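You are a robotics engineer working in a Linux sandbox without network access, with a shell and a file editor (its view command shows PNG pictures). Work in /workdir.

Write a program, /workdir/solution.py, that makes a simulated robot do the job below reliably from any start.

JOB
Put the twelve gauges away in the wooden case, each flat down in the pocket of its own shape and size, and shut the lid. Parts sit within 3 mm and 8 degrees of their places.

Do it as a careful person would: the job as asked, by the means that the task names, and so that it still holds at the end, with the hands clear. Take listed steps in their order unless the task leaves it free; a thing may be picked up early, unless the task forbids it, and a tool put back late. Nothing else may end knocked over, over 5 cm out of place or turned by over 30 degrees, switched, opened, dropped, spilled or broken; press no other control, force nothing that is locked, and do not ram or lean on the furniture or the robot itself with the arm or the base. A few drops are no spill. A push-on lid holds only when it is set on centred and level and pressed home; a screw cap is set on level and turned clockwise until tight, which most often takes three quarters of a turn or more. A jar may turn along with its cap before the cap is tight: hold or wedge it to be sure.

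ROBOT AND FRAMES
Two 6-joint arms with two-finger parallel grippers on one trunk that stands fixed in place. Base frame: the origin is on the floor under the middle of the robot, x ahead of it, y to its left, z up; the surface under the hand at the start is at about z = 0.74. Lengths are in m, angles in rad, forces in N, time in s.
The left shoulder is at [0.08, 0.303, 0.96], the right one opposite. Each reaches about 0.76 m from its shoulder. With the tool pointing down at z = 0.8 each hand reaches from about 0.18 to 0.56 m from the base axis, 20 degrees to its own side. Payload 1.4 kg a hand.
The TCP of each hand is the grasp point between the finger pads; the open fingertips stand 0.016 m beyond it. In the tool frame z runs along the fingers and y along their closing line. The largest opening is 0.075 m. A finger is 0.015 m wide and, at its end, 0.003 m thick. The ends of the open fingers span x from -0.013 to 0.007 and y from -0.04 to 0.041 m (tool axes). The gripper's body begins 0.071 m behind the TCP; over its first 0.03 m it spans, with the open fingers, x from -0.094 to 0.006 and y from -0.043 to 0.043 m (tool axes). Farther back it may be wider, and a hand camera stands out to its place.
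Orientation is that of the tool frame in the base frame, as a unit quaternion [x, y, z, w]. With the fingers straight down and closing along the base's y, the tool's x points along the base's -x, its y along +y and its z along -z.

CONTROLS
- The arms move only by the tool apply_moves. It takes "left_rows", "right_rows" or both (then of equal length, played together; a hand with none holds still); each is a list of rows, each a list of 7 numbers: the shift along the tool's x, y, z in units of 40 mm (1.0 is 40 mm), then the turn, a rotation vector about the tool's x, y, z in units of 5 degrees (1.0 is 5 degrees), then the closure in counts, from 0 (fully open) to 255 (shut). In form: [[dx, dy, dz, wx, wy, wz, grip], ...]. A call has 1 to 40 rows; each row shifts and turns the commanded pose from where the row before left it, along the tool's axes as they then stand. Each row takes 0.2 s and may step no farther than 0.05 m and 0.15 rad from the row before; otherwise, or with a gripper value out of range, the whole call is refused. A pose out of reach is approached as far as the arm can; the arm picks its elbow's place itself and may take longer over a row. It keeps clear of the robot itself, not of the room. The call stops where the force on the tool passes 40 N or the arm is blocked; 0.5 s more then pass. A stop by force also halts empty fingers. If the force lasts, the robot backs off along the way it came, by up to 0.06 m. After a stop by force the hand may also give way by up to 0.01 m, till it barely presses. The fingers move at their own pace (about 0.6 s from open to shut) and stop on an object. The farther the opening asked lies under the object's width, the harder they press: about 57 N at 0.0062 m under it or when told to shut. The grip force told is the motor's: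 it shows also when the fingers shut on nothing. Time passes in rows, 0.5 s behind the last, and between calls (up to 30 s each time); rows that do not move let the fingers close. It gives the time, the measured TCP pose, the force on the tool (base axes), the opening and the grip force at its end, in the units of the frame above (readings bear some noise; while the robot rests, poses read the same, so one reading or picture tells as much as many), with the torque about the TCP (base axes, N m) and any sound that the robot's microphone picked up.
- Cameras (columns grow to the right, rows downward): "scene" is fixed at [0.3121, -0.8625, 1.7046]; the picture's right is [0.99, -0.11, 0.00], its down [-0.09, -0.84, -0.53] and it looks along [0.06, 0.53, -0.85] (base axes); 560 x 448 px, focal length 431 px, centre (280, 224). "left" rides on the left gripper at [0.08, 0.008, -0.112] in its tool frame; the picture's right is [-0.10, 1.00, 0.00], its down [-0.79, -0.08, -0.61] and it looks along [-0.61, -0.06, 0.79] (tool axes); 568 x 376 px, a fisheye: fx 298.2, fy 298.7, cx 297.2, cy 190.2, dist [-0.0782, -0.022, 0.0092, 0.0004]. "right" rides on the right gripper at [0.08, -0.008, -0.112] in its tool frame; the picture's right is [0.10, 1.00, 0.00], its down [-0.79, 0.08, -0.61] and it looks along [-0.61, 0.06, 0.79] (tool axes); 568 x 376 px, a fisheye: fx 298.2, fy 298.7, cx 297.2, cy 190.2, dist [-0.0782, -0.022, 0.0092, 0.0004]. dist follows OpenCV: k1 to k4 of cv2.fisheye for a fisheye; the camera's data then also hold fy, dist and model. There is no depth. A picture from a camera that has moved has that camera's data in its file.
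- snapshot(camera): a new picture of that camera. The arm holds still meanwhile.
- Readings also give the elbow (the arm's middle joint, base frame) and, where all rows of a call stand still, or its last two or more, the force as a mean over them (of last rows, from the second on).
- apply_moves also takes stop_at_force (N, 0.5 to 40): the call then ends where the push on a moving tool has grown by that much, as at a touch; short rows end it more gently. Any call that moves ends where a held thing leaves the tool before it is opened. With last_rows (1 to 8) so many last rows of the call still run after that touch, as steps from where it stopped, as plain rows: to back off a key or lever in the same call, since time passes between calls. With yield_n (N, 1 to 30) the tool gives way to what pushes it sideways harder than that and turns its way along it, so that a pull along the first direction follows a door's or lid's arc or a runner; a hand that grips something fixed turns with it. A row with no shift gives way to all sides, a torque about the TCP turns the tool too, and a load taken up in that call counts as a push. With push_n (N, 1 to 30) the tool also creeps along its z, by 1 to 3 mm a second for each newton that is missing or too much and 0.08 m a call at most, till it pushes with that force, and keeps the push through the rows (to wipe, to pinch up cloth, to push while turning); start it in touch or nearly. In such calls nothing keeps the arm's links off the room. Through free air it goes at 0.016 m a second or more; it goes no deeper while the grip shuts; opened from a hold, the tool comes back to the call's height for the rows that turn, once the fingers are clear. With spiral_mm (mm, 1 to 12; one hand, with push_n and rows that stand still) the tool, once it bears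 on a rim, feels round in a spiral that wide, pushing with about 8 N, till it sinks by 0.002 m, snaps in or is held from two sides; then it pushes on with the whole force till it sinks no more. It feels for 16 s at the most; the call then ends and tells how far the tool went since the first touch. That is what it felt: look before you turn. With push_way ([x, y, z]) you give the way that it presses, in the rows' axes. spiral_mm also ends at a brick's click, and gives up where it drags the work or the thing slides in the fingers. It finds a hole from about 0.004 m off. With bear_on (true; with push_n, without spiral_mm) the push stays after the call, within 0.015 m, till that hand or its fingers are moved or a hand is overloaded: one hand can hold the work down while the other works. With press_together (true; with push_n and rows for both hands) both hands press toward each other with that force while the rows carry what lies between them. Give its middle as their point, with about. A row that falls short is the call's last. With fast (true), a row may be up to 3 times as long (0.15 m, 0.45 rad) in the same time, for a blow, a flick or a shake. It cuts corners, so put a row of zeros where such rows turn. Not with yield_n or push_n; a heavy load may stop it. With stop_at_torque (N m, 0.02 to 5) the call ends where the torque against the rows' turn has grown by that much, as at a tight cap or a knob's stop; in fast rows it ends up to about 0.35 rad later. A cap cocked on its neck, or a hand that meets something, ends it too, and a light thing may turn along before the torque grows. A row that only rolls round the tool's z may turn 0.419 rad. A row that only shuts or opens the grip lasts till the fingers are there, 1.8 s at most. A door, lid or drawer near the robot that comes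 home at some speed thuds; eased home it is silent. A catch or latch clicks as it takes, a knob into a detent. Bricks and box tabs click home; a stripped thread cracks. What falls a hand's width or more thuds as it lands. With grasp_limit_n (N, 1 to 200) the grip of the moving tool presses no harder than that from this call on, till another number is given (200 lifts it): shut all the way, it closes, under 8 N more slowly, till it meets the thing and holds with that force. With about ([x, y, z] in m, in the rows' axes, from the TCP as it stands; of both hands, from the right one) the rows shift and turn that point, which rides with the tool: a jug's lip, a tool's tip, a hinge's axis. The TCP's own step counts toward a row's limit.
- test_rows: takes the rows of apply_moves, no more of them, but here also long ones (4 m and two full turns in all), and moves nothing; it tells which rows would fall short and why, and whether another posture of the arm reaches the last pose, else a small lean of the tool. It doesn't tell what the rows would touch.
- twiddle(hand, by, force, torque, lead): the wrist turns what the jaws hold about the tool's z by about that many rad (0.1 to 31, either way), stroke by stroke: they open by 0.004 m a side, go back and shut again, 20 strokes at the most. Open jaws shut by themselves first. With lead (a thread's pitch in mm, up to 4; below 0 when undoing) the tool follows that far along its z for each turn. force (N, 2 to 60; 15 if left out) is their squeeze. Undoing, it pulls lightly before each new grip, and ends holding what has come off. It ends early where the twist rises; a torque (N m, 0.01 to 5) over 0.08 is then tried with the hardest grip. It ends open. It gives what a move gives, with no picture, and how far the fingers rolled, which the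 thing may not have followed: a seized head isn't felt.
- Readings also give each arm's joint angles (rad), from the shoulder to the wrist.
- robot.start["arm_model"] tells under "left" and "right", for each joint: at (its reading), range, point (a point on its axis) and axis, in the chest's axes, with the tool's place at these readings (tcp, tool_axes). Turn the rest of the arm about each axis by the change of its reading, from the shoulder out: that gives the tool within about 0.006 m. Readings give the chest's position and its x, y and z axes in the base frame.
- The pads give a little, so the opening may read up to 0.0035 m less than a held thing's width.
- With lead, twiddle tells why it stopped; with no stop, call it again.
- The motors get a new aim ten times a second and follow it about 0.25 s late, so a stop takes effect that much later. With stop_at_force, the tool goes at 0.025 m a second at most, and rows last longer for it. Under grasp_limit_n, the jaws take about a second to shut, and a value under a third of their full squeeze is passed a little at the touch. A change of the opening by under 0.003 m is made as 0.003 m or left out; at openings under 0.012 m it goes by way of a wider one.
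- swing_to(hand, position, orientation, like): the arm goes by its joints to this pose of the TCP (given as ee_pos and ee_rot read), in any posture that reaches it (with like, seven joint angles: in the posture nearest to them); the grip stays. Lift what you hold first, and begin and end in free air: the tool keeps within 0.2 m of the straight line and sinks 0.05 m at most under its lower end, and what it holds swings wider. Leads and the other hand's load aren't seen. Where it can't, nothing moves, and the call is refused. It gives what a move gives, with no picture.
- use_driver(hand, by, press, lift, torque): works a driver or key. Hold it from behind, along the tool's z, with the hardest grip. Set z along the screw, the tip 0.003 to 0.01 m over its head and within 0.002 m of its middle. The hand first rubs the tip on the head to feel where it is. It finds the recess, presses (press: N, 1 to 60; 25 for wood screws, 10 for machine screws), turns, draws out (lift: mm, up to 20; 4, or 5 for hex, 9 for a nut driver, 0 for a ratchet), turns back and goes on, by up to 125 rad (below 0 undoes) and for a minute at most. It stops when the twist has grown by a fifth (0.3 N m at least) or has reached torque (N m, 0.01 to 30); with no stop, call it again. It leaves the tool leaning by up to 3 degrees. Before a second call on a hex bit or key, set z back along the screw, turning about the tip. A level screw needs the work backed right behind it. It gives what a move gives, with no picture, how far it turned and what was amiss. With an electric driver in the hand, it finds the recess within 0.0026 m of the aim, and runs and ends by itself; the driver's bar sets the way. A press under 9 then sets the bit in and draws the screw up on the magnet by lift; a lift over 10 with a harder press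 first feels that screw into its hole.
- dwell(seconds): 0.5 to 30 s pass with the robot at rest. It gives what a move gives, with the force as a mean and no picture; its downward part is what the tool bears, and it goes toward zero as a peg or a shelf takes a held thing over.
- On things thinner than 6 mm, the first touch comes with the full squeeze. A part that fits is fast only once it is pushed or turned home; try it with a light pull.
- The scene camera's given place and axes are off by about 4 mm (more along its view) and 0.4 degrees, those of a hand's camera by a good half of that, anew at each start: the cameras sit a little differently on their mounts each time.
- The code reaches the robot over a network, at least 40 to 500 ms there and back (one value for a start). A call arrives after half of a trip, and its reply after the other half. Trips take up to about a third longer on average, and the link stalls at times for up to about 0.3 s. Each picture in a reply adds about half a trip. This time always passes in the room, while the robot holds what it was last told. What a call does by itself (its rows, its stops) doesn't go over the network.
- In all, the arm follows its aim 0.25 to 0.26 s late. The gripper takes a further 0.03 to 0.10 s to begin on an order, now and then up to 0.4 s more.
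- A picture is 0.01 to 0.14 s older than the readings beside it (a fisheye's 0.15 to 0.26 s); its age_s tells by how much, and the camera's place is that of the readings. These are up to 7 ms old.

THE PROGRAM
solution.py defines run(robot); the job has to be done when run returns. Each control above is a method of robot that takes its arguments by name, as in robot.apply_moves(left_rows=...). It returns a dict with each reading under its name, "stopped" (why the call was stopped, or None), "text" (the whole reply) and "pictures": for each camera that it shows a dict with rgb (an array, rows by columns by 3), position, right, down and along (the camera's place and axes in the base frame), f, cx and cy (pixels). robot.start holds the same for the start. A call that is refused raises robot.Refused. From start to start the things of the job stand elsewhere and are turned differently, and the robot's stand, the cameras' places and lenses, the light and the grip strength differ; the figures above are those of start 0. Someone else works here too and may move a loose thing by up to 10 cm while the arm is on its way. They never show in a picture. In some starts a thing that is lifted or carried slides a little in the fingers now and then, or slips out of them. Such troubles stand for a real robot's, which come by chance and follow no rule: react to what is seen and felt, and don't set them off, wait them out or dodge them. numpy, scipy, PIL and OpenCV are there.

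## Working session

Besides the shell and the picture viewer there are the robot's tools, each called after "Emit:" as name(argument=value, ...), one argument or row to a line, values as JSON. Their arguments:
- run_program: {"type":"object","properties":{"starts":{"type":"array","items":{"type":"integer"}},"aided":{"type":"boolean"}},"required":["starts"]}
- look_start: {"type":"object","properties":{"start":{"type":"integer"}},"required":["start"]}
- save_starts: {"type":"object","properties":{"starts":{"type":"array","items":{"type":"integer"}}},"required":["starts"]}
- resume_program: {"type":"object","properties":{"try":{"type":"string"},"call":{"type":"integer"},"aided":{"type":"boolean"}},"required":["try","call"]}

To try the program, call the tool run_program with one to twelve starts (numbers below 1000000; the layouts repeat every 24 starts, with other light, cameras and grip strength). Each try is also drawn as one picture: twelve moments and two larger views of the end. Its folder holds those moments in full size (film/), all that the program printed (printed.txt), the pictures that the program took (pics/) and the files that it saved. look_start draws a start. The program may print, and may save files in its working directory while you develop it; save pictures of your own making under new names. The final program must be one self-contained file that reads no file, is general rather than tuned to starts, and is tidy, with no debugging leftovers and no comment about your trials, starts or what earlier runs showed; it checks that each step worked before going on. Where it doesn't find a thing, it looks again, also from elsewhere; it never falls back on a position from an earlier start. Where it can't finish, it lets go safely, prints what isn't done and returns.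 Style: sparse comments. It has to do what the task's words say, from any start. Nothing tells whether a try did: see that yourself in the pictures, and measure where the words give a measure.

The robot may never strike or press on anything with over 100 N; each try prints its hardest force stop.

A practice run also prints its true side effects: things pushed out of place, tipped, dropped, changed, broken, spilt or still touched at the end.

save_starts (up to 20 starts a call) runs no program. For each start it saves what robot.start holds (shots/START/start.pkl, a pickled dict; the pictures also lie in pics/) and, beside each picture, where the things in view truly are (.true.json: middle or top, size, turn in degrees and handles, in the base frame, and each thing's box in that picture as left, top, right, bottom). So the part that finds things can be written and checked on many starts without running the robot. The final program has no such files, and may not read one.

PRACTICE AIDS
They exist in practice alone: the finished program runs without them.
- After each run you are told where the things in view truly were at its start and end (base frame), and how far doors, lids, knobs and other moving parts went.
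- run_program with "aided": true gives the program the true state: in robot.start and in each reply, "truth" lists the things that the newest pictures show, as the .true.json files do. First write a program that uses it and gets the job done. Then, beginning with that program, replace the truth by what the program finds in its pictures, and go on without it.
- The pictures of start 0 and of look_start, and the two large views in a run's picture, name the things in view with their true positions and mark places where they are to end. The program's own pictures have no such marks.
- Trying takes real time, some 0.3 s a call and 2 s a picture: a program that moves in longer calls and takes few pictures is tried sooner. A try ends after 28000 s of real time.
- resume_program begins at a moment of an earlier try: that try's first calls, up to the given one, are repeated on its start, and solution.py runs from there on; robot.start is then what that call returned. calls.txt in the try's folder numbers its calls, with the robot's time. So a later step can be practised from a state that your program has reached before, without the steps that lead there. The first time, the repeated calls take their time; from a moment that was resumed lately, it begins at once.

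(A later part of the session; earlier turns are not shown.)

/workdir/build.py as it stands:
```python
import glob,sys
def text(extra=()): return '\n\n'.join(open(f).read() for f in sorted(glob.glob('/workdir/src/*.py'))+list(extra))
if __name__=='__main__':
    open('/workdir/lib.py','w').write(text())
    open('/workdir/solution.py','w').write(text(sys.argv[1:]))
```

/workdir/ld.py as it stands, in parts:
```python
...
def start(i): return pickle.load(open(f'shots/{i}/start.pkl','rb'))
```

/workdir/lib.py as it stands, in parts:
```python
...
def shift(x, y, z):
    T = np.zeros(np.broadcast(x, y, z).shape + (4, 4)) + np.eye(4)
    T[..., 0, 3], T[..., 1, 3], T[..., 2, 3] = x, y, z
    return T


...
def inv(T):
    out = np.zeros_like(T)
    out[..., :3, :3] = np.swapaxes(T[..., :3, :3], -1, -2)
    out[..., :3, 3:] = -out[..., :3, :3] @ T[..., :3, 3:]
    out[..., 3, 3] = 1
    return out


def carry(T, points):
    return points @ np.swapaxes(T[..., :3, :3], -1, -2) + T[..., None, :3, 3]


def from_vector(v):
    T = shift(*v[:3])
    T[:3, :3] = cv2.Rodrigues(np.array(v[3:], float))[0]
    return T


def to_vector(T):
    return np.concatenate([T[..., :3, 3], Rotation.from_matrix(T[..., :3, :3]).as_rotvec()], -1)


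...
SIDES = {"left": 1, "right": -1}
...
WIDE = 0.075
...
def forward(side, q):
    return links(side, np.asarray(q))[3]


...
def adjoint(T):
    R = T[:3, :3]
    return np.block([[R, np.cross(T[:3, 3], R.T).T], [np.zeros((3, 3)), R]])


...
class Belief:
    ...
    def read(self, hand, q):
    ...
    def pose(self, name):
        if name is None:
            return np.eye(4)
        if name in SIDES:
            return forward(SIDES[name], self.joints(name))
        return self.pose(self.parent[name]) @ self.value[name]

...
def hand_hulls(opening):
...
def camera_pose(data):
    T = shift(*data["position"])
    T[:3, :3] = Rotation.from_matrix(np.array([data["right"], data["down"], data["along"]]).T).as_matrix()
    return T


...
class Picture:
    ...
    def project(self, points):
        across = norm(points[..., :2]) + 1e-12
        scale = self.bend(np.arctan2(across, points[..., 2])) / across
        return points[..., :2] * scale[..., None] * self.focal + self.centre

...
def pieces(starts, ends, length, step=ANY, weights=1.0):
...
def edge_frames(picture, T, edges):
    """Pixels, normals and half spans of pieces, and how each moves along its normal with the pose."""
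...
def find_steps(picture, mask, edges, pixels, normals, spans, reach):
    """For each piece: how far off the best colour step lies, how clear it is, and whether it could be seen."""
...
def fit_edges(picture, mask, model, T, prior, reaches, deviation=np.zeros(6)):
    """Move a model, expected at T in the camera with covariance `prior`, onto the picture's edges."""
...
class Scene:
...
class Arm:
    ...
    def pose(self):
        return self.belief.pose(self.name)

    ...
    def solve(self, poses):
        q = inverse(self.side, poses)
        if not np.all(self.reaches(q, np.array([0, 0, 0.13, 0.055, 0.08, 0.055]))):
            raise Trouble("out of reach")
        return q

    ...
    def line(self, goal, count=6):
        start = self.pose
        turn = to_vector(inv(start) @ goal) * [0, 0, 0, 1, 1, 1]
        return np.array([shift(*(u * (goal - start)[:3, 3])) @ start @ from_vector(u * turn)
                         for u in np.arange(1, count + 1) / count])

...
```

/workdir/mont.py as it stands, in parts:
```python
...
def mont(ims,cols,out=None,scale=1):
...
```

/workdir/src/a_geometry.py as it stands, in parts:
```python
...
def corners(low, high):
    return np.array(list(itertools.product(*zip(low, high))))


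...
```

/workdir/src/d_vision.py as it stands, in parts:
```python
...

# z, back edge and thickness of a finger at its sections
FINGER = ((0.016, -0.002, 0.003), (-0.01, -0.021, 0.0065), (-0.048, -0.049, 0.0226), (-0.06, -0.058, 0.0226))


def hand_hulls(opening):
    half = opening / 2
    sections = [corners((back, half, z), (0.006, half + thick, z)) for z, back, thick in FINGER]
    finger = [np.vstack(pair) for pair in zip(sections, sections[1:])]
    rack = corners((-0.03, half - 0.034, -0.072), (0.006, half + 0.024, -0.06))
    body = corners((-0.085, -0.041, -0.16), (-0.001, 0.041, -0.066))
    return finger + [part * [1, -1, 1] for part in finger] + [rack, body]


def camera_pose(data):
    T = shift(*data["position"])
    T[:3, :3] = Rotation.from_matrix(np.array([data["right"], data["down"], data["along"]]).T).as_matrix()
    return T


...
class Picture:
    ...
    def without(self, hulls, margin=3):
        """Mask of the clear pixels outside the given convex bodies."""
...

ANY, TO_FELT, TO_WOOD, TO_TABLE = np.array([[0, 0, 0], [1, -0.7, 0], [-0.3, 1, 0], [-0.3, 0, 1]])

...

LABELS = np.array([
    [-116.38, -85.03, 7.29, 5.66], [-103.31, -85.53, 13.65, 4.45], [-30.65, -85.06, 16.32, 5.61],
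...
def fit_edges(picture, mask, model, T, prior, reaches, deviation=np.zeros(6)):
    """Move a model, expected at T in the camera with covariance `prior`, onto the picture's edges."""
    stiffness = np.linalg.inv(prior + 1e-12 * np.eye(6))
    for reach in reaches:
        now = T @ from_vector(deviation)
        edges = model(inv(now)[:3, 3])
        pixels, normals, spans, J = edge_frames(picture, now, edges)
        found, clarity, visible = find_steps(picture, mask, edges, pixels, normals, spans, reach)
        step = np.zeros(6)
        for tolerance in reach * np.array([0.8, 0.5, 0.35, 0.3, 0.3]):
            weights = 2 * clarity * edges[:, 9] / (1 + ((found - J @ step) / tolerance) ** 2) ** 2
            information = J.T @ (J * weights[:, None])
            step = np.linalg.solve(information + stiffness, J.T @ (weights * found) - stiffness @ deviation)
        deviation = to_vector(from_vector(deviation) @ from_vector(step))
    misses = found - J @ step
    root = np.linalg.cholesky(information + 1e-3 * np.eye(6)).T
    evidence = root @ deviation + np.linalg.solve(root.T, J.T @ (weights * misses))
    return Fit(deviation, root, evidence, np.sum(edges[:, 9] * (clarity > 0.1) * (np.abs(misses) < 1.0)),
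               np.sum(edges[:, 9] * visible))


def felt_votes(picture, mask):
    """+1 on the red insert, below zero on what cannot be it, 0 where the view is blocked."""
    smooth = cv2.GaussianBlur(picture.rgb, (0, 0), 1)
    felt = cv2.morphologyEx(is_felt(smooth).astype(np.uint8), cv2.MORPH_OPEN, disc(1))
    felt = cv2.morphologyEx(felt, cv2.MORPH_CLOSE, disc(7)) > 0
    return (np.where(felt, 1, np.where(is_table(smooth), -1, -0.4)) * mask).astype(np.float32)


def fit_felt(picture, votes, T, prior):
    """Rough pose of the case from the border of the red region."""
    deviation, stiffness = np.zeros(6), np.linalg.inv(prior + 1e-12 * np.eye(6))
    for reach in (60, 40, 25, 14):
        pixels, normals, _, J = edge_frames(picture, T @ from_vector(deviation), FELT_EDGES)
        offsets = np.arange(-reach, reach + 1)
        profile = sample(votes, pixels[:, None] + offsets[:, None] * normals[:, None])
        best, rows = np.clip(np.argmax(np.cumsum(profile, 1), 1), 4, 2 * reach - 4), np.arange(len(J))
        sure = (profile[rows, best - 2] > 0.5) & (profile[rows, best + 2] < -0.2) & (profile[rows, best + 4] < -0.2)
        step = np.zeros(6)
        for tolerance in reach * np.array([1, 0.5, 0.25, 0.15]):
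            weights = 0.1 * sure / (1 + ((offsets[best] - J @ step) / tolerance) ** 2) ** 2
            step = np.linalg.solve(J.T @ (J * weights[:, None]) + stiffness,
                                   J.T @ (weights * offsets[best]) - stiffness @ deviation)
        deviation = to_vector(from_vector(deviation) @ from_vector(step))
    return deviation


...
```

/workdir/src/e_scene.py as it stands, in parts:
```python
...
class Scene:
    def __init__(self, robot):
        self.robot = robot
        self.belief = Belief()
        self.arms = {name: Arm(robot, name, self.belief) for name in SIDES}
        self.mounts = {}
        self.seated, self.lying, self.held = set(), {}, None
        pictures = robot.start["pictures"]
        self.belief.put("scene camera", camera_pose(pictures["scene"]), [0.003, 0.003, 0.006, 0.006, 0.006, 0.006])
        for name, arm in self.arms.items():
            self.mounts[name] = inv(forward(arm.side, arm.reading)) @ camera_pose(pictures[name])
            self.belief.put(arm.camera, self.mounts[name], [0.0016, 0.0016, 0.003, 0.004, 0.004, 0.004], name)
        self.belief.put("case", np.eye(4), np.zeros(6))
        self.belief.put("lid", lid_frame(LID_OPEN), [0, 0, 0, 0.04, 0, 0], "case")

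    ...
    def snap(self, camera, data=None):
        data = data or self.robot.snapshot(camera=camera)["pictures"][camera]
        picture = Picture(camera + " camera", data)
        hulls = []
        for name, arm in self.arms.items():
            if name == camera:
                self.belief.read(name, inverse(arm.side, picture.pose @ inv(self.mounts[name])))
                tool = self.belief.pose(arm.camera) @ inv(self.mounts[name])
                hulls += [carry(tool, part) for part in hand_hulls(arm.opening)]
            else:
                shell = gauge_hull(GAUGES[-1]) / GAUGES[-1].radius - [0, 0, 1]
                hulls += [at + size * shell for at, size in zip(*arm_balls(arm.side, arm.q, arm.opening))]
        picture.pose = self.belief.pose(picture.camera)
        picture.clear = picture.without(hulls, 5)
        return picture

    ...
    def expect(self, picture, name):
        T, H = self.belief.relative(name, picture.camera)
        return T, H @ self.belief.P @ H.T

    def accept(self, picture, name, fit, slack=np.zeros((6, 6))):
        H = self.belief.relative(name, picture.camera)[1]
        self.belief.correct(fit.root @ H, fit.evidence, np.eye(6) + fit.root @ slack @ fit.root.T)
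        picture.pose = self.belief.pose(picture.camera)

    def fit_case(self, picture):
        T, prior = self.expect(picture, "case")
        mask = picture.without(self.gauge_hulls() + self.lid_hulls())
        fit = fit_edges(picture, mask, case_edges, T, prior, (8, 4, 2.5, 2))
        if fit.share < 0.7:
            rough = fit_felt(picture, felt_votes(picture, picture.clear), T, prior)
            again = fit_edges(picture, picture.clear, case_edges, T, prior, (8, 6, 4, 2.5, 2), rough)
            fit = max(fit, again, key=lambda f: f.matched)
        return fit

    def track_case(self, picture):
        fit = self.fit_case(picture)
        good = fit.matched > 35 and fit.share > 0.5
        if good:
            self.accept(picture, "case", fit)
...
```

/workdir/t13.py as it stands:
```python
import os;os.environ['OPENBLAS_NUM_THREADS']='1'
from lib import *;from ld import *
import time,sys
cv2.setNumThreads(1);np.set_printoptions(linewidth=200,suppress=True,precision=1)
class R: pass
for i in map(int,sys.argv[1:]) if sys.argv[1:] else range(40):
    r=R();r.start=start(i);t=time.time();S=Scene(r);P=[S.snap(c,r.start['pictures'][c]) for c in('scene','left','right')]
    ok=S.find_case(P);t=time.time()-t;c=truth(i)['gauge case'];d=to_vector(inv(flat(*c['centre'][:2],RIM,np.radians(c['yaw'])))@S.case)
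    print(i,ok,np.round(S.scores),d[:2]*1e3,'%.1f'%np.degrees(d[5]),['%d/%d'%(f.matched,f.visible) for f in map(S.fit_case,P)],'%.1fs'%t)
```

View /workdir/v/m.png

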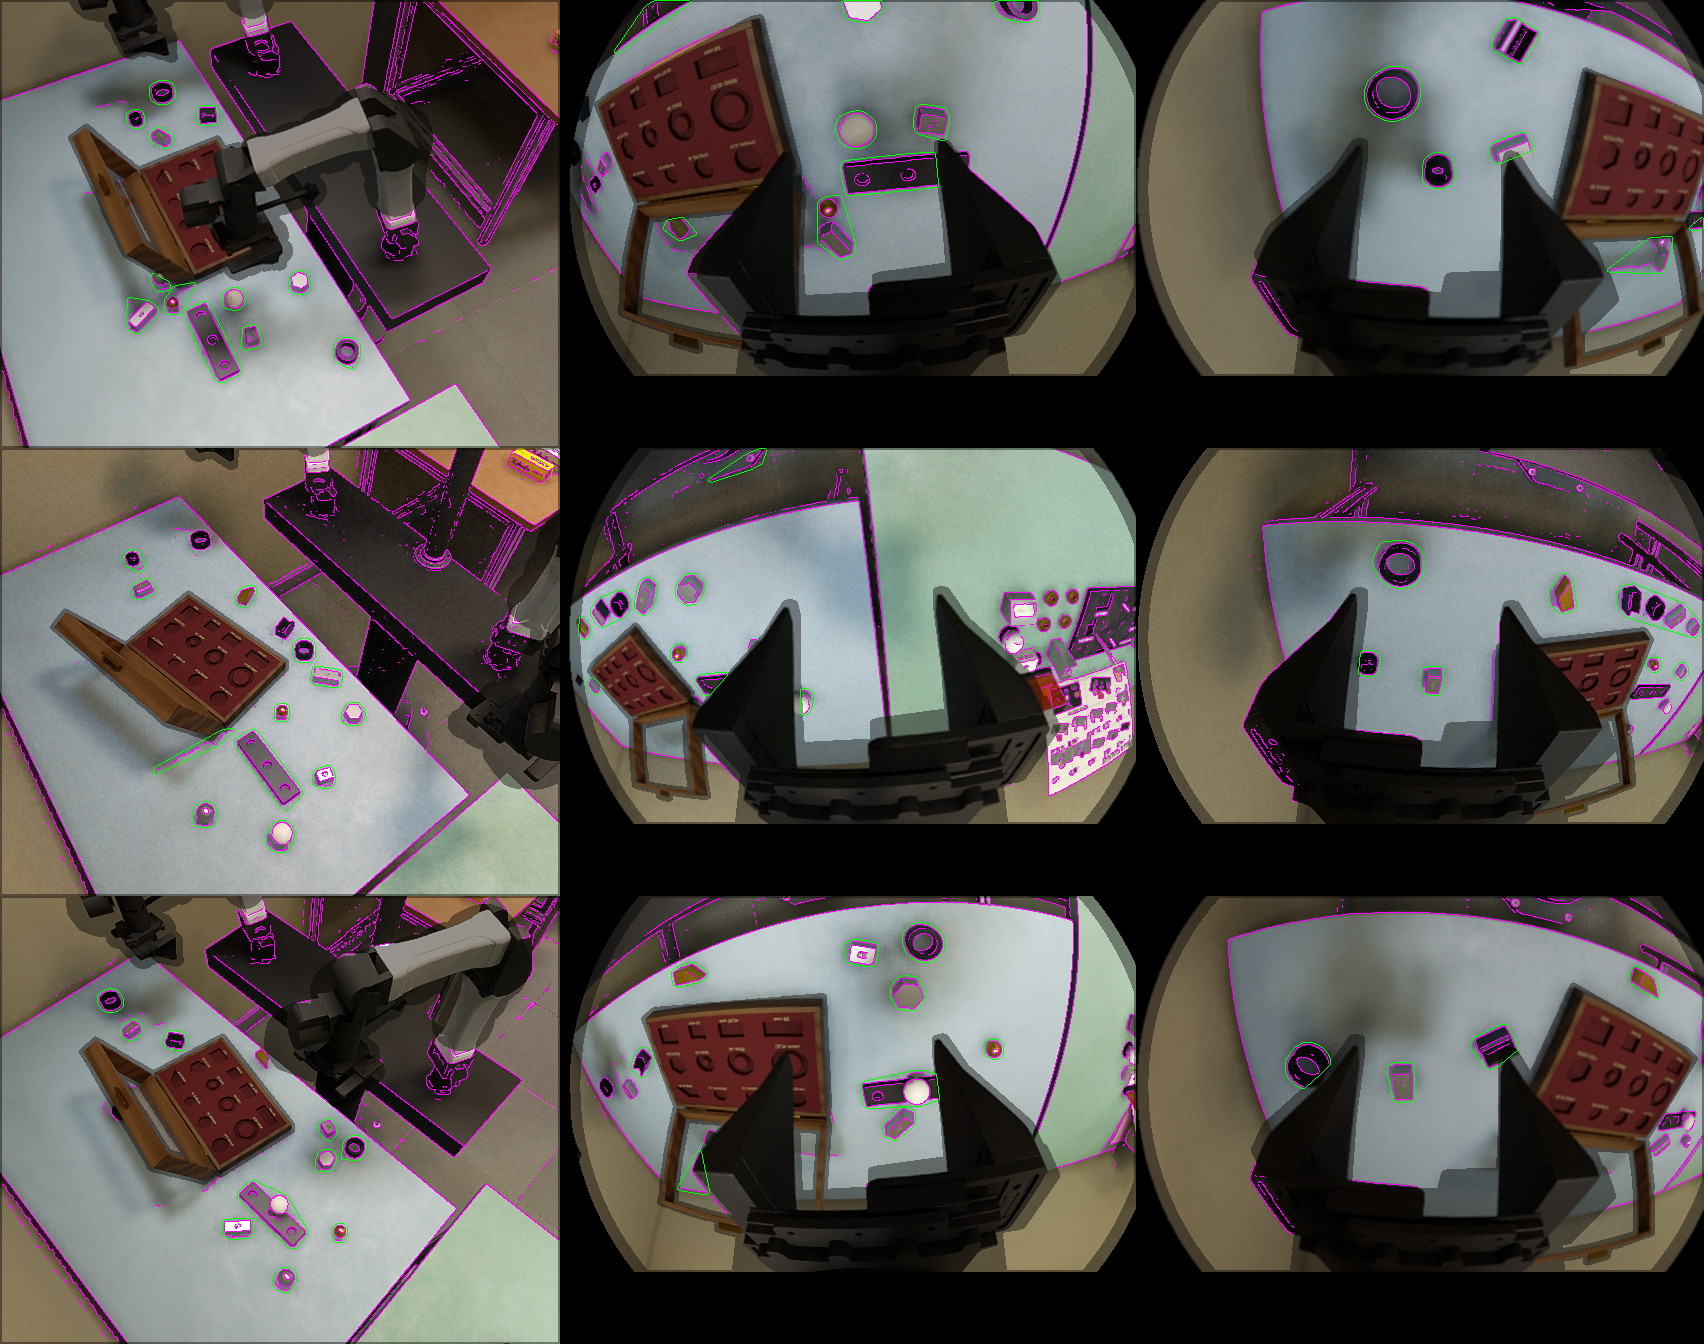

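```bash
cd /workdir && cat > t15.py <<'E'
import os;os.environ['OPENBLAS_NUM_THREADS']='1'
from lib import *;from ld import *;from mont import mont
import time,sys
cv2.setNumThreads(1);np.set_printoptions(linewidth=200,suppress=True,precision=2)
class R: pass
V=[]
for i in range(40):
    r=R();r.start=start(i);S=Scene(r)
    for h in SIDES: V.append((Picture(h,r.start['pictures'][h]),S.mounts[h],S.arms[h].opening,h))
print(np.array([v[1][:3,3] for v in V[::2]]).std(0)*1e3)
# mean picture with overlay
ims=[]
for k in (4,):
    p,M,op,h=V[k];im=cv2.resize((255*(p.rgb/255)**.5).astype(np.uint8),None,fx=4,fy=4,interpolation=cv2.INTER_CUBIC)
    for part in hand_hulls(op)[:6]:
        cv2.polylines(im,[cv2.convexHull((p.project(carry(inv(M),part))*4+1.5).astype(np.int32))],1,(255,0,0))
    ims.append(im[520:,440:2100,::-1])
mont(ims,1,'v/m.png')
E
python3 t15.py
```

```text
[0.34 0.41 0.18]
```

View /workdir/v/m.png

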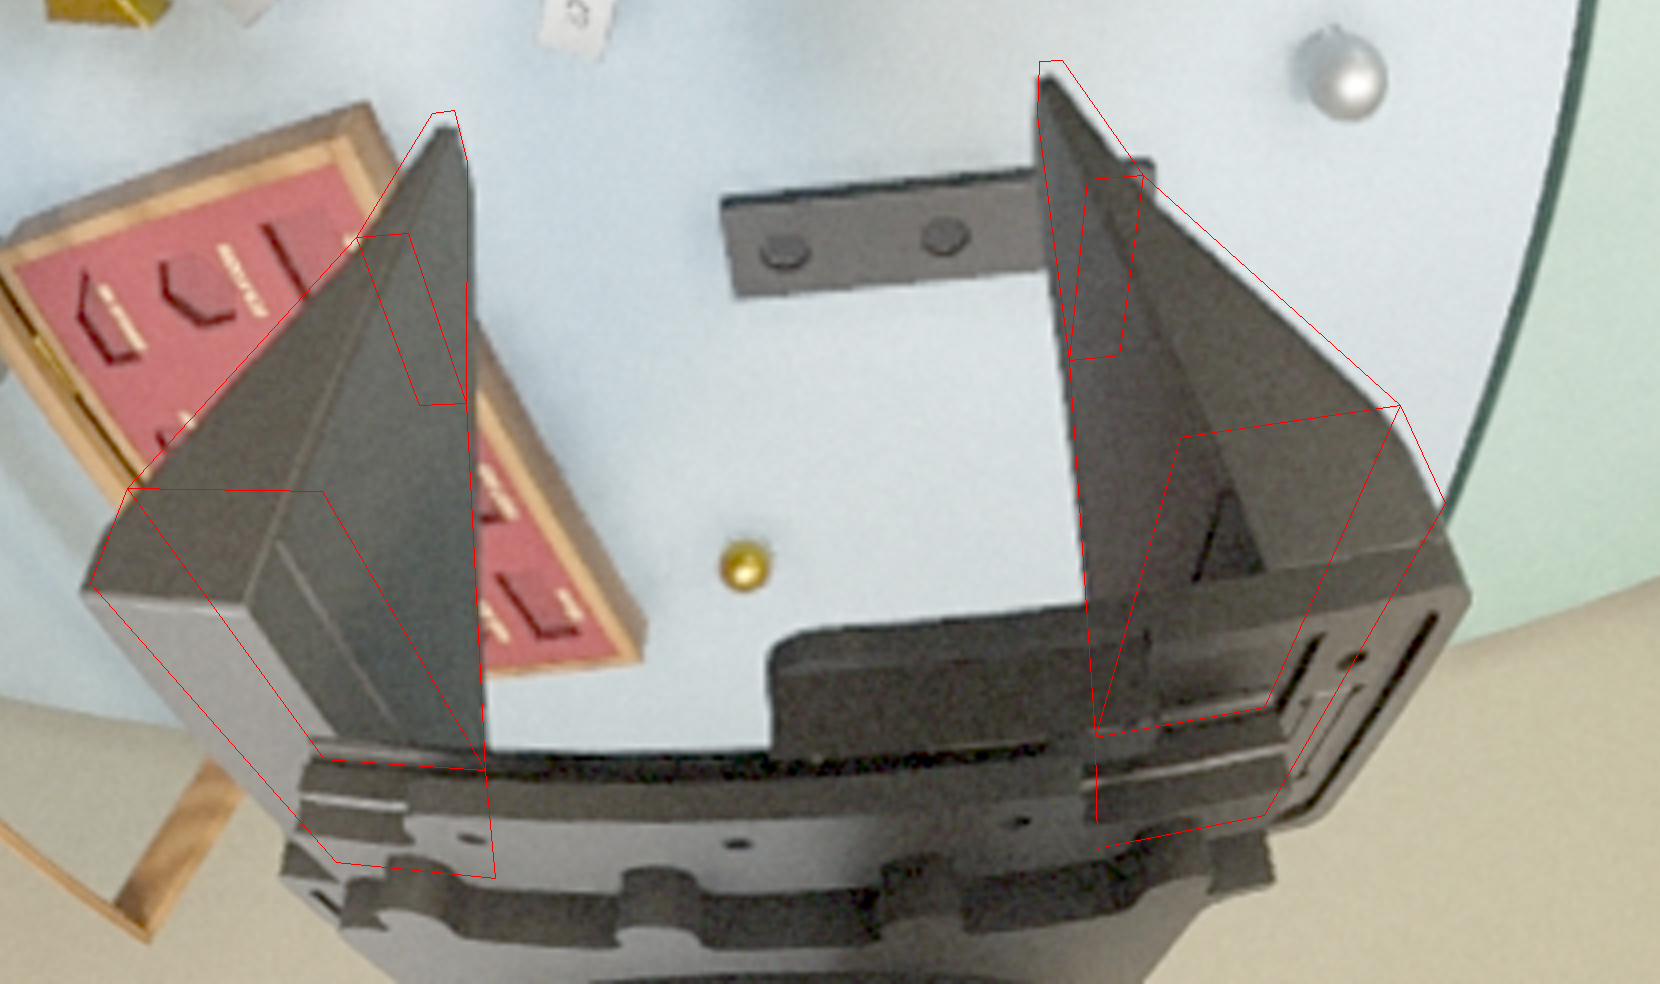

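```bash
cd /workdir && cat > t16.py <<'E'
import os;os.environ['OPENBLAS_NUM_THREADS']='1'
from lib import *;import pickle
np.set_printoptions(linewidth=200,suppress=True,precision=2)
for s in (1,22):
  D=pickle.load(open(f'runs/005_start{s}/data.pkl','rb'))
  for h,sd in SIDES.items():
    A=[];B=[];C=[]
    for p in D['pics']:
        if p['cam']!=h: continue
        r=D['log'][p['n']-1]['r'];T=shift(*r[h+'_ee_pos']);T[:3,:3]=Rotation.from_quat(r[h+'_ee_rot']).as_matrix();J=forward(sd,p['q'][h]);K=camera_pose(p['pic'])
        A.append(to_vector(inv(T)@J));B.append(inv(T)@K);C.append(inv(J)@K)
    f=lambda X:1.48*np.median(abs(X-np.median(X,0)),0)*1e3
    B=np.array(B);C=np.array(C)
    print(s,h,'ee-joint',f(np.array(A)),'ee-cam',f(to_vector(B@inv(B[0]))),'joint-cam',f(to_vector(C@inv(C[0]))),'\n   mount',np.median(to_vector(B),0)*1e3,np.median(to_vector(C),0)*1e3)
E
python3 t16.py
```

```text
1 left ee-joint [0.22 0.32 0.29 0.94 0.56 0.59] ee-cam [0.41 0.36 0.21 1.33 1.01 0.95] joint-cam [0.38 0.37 0.35 0.94 0.91 1.02] 
   mount [  79.47    8.28 -112.76 -495.88 -546.97 1602.01] [  79.39    8.24 -112.77 -496.06 -546.88 1601.8 ]
1 right ee-joint [0.41 0.41 0.33 1.24 1.23 1.41] ee-cam [0.83 0.28 0.26 0.88 1.37 0.71] joint-cam [0.83 0.41 0.26 0.71 1.32 0.96] 
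   mount [  79.4    -6.99 -112.02 -533.84 -483.42 1415.97] [  79.13   -6.96 -112.16 -534.03 -483.26 1416.06]
22 left ee-joint [0.28 0.31 0.3  1.12 1.24 1.55] ee-cam [0.63 0.2  0.13 1.52 0.66 0.63] joint-cam [0.71 0.48 0.33 1.53 1.24 1.  ] 
   mount [  79.82    7.5  -112.94 -497.34 -548.58 1601.6 ] [  79.53    7.48 -112.96 -497.43 -547.77 1601.91]
22 right ee-joint [0.33 0.29 0.22 1.36 1.57 1.26] ee-cam [0.15 0.62 0.39 1.31 1.22 0.96] joint-cam [0.3  0.96 0.34 1.08 1.61 0.97] 
   mount [  80.25   -7.43 -112.16 -532.87 -484.21 1414.58] [  80.29   -7.49 -112.18 -532.31 -484.29 1414.75]
```

```bash
cd /workdir && cat > t15.py <<'E'
import os;os.environ['OPENBLAS_NUM_THREADS']='1'
from lib import *;from ld import *;from mont import mont
import time,sys
cv2.setNumThreads(1);np.set_printoptions(linewidth=200,suppress=True,precision=2)
class R: pass
V=[]
for i in range(40):
    r=R();r.start=start(i);S=Scene(r)
    for h in SIDES: V.append([Picture(h,r.start['pictures'][h]),S.mounts[h],S.arms[h].opening,h,np.zeros(6)])
BR=np.array([.4,.4,.4])
def model(x,op,side):
    x=x/1000;half=op/2
    a=np.array([[x[0],0,-.042],[x[1],0,-.01],[x[2],0,.014]]);b=np.array([[.006,x[3],.012],[.006,x[4],-.011],[.006,x[5],-.028],[.006,x[6],-.044]]);c=np.array([[0,x[7],-.06],[-.02,x[7],-.06]])
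    tip=np.array([[.002,0,x[11]],[.002,.002,x[11]]])
    L=[]
    for s in(1,-1):
        for p in [a,b]+([c] if s!=side else [np.array([[-.03,x[8],x[9]],[-.03,-.003,x[9]]])]):
            L.append(((p+[0,half,0])*[1,s,1])[::s])
    L.append(np.array([[-.085,-.034*side,x[10]],[-.085,-.006*side,x[10]]])[::side])
    return np.vstack([pieces(p[1:],p[:-1],.003,BR) for p in L])
x=np.array([-44.6,-21,-3.5,2.8,6.5,14,21,22.6,-28,-60,-66,16.]);prior=np.diag(np.square([.002,.002,.003,.006,.006,.006]))
for it in range(5):
    A=np.eye(len(x))*1e-3;b=np.zeros(len(x));sh=[]
    for v in V:
        p,M,op,h,_=v;E=model(x,op,SIDES[h]);Ad=adjoint(M);pr=Ad@prior@Ad.T
        f=fit_edges(p,p.clear,lambda e:E,inv(M),pr,(16,10,6,4,3) if it<2 else (16,8,4,2));v[4]=f.deviation;sh.append(f.share)
        T=inv(M)@from_vector(f.deviation);px,n,sp,J=edge_frames(p,T,E);z,w,_=find_steps(p,p.clear,E,px,n,sp,[14,8,4,2,2][it]);w=w/(1+(z/[8,3,1,.5,.5][it])**2)
        K=np.stack([((p.project(carry(T,model(x+e*1e-4,op,SIDES[h])[:,:3]))-px)*n).sum(1)/1e-4 for e in np.eye(len(x))],1)
        z=z+J@f.deviation;W=np.diag(w)-(J*w[:,None])@np.linalg.inv(J.T@(J*w[:,None])+np.linalg.inv(pr))@(J*w[:,None]).T
        A+=K.T@W@K;b+=K.T@W@z
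    x=x+np.linalg.solve(A,b);D=np.array([to_vector(inv(v[1])@from_vector(v[4])@v[1]) for v in V])*1e3
    print(x,np.percentile(sh,[0,10,50]),'\n  ',D.mean(0),D.std(0))
ims=[]
for k in (4,41):
    p,M,op,h,d=V[k];im=cv2.resize((255*(p.rgb/255)**.5).astype(np.uint8),None,fx=2,fy=2,interpolation=cv2.INTER_CUBIC)
    for q in p.project(carry(inv(M)@from_vector(d),model(x,op,SIDES[h])[:,:3])): cv2.circle(im,(q*2+1).astype(int),1,(255,0,0))
    ims.append(im[260:,200:1060,::-1])
mont(ims,2,'v/m.png')
E
python3 t15.py
```

```text
[-47.55 -27.44  -8.12   2.45   6.35  13.07  19.73  20.92 -26.4  -57.02 -60.02  16.  ] [0.62 0.69 0.75] 
   [-0.09  0.16  1.14  9.67  0.05  0.03] [1.26 1.4  2.98 2.79 1.97 2.99]
[-46.96 -26.12  -8.9    2.42   6.35  13.18  19.97  25.85 -25.6  -57.49 -63.64  16.  ] [0.54 0.59 0.79] 
   [-0.12 -0.59 -3.44 -5.38  0.11 -0.41] [1.24 1.34 2.71 3.45 2.39 2.36]
[-46.74 -26.01  -8.69   2.44   6.38  13.2   20.    26.58 -24.83 -57.57 -64.8   16.  ] [0.76 0.78 0.85] 
   [-0.09 -0.2  -2.81 -0.73 -0.09 -0.27] [1.23 1.35 2.78 1.66 2.2  2.4 ]
[-46.49 -25.65  -8.31   2.58   6.54  13.38  20.17  26.97 -24.49 -57.67 -65.28  16.  ] [0.74 0.81 0.87] 
   [-0.08 -0.24 -2.49 -0.27 -0.13 -0.05] [1.24 1.35 2.79 1.66 2.06 2.31]
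[-46.45 -25.57  -8.17   2.64   6.6   13.45  20.24  27.06 -24.14 -57.66 -65.5   16.  ] [0.75 0.81 0.88] 
   [-0.07 -0.19 -2.13 -0.03 -0.14 -0.04] [1.24 1.35 2.81 1.7  2.05 2.27]
```

View /workdir/v/m.png

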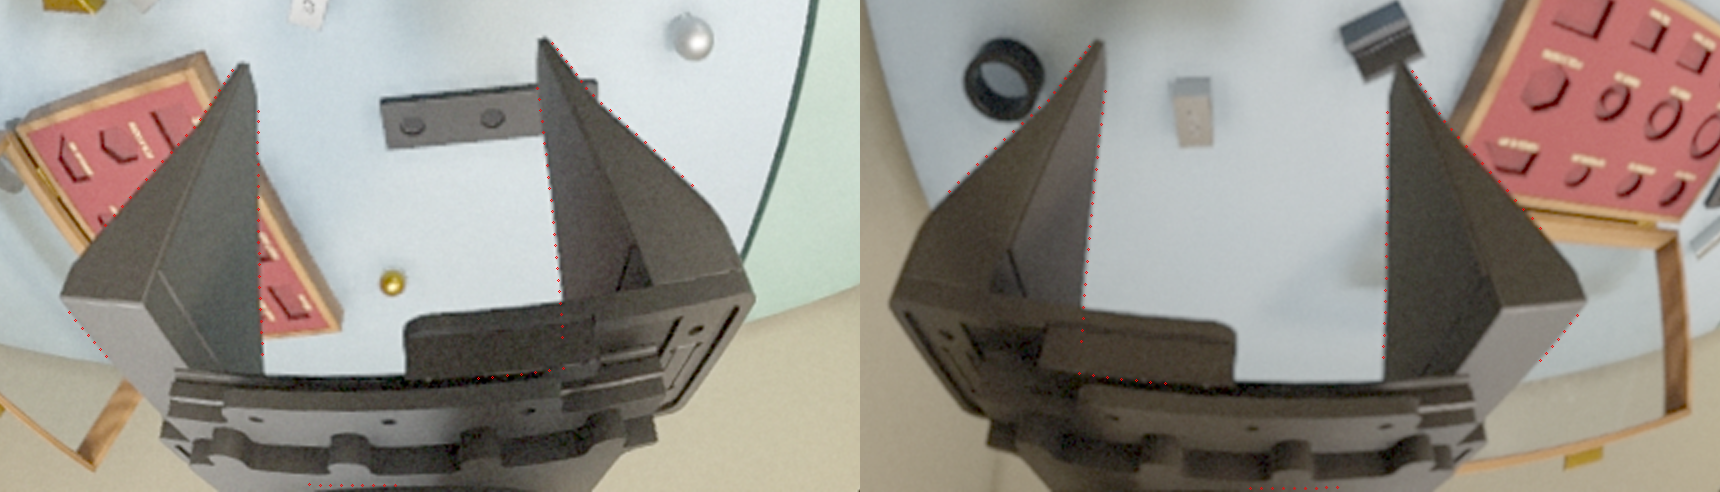

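```bash
cd /workdir && python3 - <<'E'
s=open('t15.py').read()
s=s.replace("[[-.03,x[8],x[9]],[-.03,-.003,x[9]]]","[[.006,-.026,x[9]],[.006,-.012,x[9]]]").replace("[[-.085,-.034*side,x[10]],[-.085,-.006*side,x[10]]]","[[-.001,-.021*side,x[10]],[-.001,-.001*side,x[10]]]")
s=s.replace("x=np.array([-44.6,-21,-3.5,2.8,6.5,14,21,22.6,-28,-60,-66,16.])","x=np.array([-32,-23,-5.5,2.8,6.5,14,21,27,-28,-60,-66,16.])").replace("[x[0],0,-.042]","[x[0],0,-.024]").replace("[.002,.002,.003,.006,.006,.006]","[.0013,.0013,.0028,.0025,.0025,.0025]").replace("*1e-3;b=","*1e-6;b=")
s=s.replace("range(5)","range(7)").replace("[14,8,4,2,2]","[14,8,4,2,2,2,2]").replace("[8,3,1,.5,.5]","[8,3,1,.5,.5,.5,.5]").replace("(16,8,4,2))","(16,10,6,3,2))")
open('t15.py','w').write(s)
E
python3 t15.py | tail -4
```

```text
[-33.41 -25.29  -7.11   2.98   6.98  13.89  20.67  27.5  -28.   -63.53 -70.33  16.  ] [0.91 0.94 0.98] 
   [-0.07  0.   -1.48 -0.01 -0.07  0.11] [1.36 1.4  2.78 0.89 0.89 1.35]
[-33.4  -25.29  -7.09   2.98   6.98  13.89  20.67  27.5  -28.   -63.53 -70.33  16.  ] [0.91 0.94 0.98] 
   [-0.07  0.01 -1.47 -0.01 -0.07  0.11] [1.36 1.4  2.78 0.89 0.89 1.35]
```

```bash
cd /workdir && python3 - <<'E'
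s=open('t15.py').read()
s=s.replace("a=np.array([[x[0],0,-.024],[x[1],0,-.01],[x[2],0,.014]])","a=np.array([[x[0],x[8],-.024],[x[1],x[8],-.01],[x[2],x[8],.014]])").replace("27,-28,-60,-66","27,0,-62,-69")
open('t15.py','w').write(s)
E
python3 t15.py | tail -2
```

```text
[-36.79 -28.56 -11.31   3.61   7.66  14.65  21.4   28.53   1.1  -63.78 -70.69  16.  ] [0.91 0.94 0.98] 
   [-0.07  0.21 -0.23 -0.16 -0.08  0.1 ] [1.37 1.41 2.82 0.88 0.87 1.24]
```

```bash
cd /workdir && python3 - <<'E'
s=open('src/d_vision.py').read()
a=s.index("# z, back edge");b=s.index("def camera_pose")
s=s[:a]+'''# z, back edge and thickness of a finger at its sections
FINGER = ((0.015, -0.004, 0.003), (-0.011, -0.023, 0.0075), (-0.048, -0.049, 0.023), (-0.064, -0.058, 0.0255))


def hand_hulls(side, opening):
    half = opening / 2
    sections = [corners((back, half, z), (0.006, half + thick, z)) for z, back, thick in FINGER]
    finger = [np.vstack(pair) for pair in zip(sections, sections[1:])]
    rack = corners((-0.03, half - 0.033, -0.074), (0.006, half + 0.025, -0.064)) * [1, side, 1]
    body = corners((-0.04, -0.043, -0.11), (-0.001, 0.043, -0.07))
    return finger + [part * [1, -1, 1] for part in finger] + [rack, body]


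'''+s[b:]
s=s.replace("ANY, TO_FELT, TO_WOOD, TO_TABLE = np.array([[0, 0, 0], [1, -0.7, 0], [-0.3, 1, 0], [-0.3, 0, 1]])","ANY, TO_LIGHT, TO_FELT, TO_WOOD, TO_TABLE = np.array([[0, 0, 0], [0.4] * 3, [1, -0.7, 0], [-0.3, 1, 0], [-0.3, 0, 1]])")
s=s.replace('''LABELS = ''','''def open_hand_edges(side):
    inner = [[-36.8, 38.6, -24], [-28.6, 38.6, -10], [-11.3, 38.6, 14]]
    outer = [[6, 41.1, 12], [6, 45.15, -11], [6, 52.15, -28], [6, 58.9, -44]]
    rack, heel = [[6, 11.5, -63.8], [6, 25.5, -63.8]], [[0, 66, -60], [-20, 66, -60]]
    body = [[-1, 1, -70.7], [-1, 21, -70.7]]
    lines = [(np.array(line) * [1, s, 1])[::s] / 1000
             for s, more in ((side, [rack]), (-side, [heel, body])) for line in [inner, outer] + more]
    return np.vstack([pieces(line[1:], line[:-1], 0.003, TO_LIGHT, 0.3) for line in lines])


LABELS = ''')
open('src/d_vision.py','w').write(s)
s=open('src/e_scene.py').read()
s=s.replace("[0.0016, 0.0016, 0.003, 0.004, 0.004, 0.004]","[0.0014, 0.0014, 0.0028, 0.004, 0.004, 0.004]")
s=s.replace('''                tool = self.belief.pose(arm.camera) @ inv(self.mounts[name])
                hulls += [carry(tool, part) for part in hand_hulls(arm.opening)]
''','''                if arm.opening > WIDE - 0.0005 and self.finger_fits[name] < 2:
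                    self.track_fingers(picture, arm)
                hulls += [carry(arm.pose, part) for part in hand_hulls(arm.side, arm.opening)]
''').replace("picture.without(hulls, 5)","picture.without(hulls)").replace("self.mounts = {}","self.mounts, self.finger_fits = {}, dict.fromkeys(SIDES, 0)")
s=s.replace('''    def fit_case(''','''    def track_fingers(self, picture, arm):
        edges = open_hand_edges(arm.side)
        fit = fit_edges(picture, picture.clear, lambda eye: edges, *self.expect(picture, arm.name), (18, 10, 6, 3, 2))
        if fit.share > 0.8:
            self.accept(picture, arm.name, fit)
            self.finger_fits[arm.name] += 1

    def fit_case(''')
s=s.replace('''        if fit.share < 0.7:
            rough = fit_felt(picture, felt_votes(picture, picture.clear), T, prior)
            again = fit_edges(picture, picture.clear, case_edges, T, prior, (8, 6, 4, 2.5, 2), rough)
            fit = max(fit, again, key=lambda f: f.matched)
        return fit
''','''        if fit.share < 0.7:
            votes = felt_votes(picture, picture.clear)
            for first in np.random.default_rng(0).multivariate_normal(np.zeros(6), prior, 4) * np.c_[:4] / 2:
                rough = fit_felt(picture, votes, T, prior, first)
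                again = fit_edges(picture, picture.clear, case_edges, T, prior, (8, 6, 4, 2.5, 2), rough)
                fit = max(fit, again, key=lambda f: f.matched)
                if fit.share > 0.7:
                    break
        return fit
''')
open('src/e_scene.py','w').write(s)
s=open('src/d_vision.py').read()
s=s.replace("def fit_felt(picture, votes, T, prior):","def fit_felt(picture, votes, T, prior, deviation):").replace("    deviation, stiffness = np.zeros(6), np.linalg.inv(prior + 1e-12 * np.eye(6))\n    for reach in (60","    stiffness = np.linalg.inv(prior + 1e-12 * np.eye(6))\n    for reach in (60")
open('src/d_vision.py','w').write(s)
E
python3 build.py; python3 t13.py 0 3 11 24
```

```text
0 True [675. 339.] [ 0.7 -0.9] 0.7 ['450/459', '160/199', '43/275'] 1.7s
3 True [373. 958.] [  4.  -10.1] -0.6 ['115/116', '447/470', '380/430'] 1.4s
11 True [ 417. 1164.] [ -3.1 -12.4] -0.7 ['395/412', '380/423', '375/400'] 1.2s
24 True [820. 369.] [ 4.8 -2. ] -0.6 ['408/418', '188/226', '212/236'] 1.3s
```

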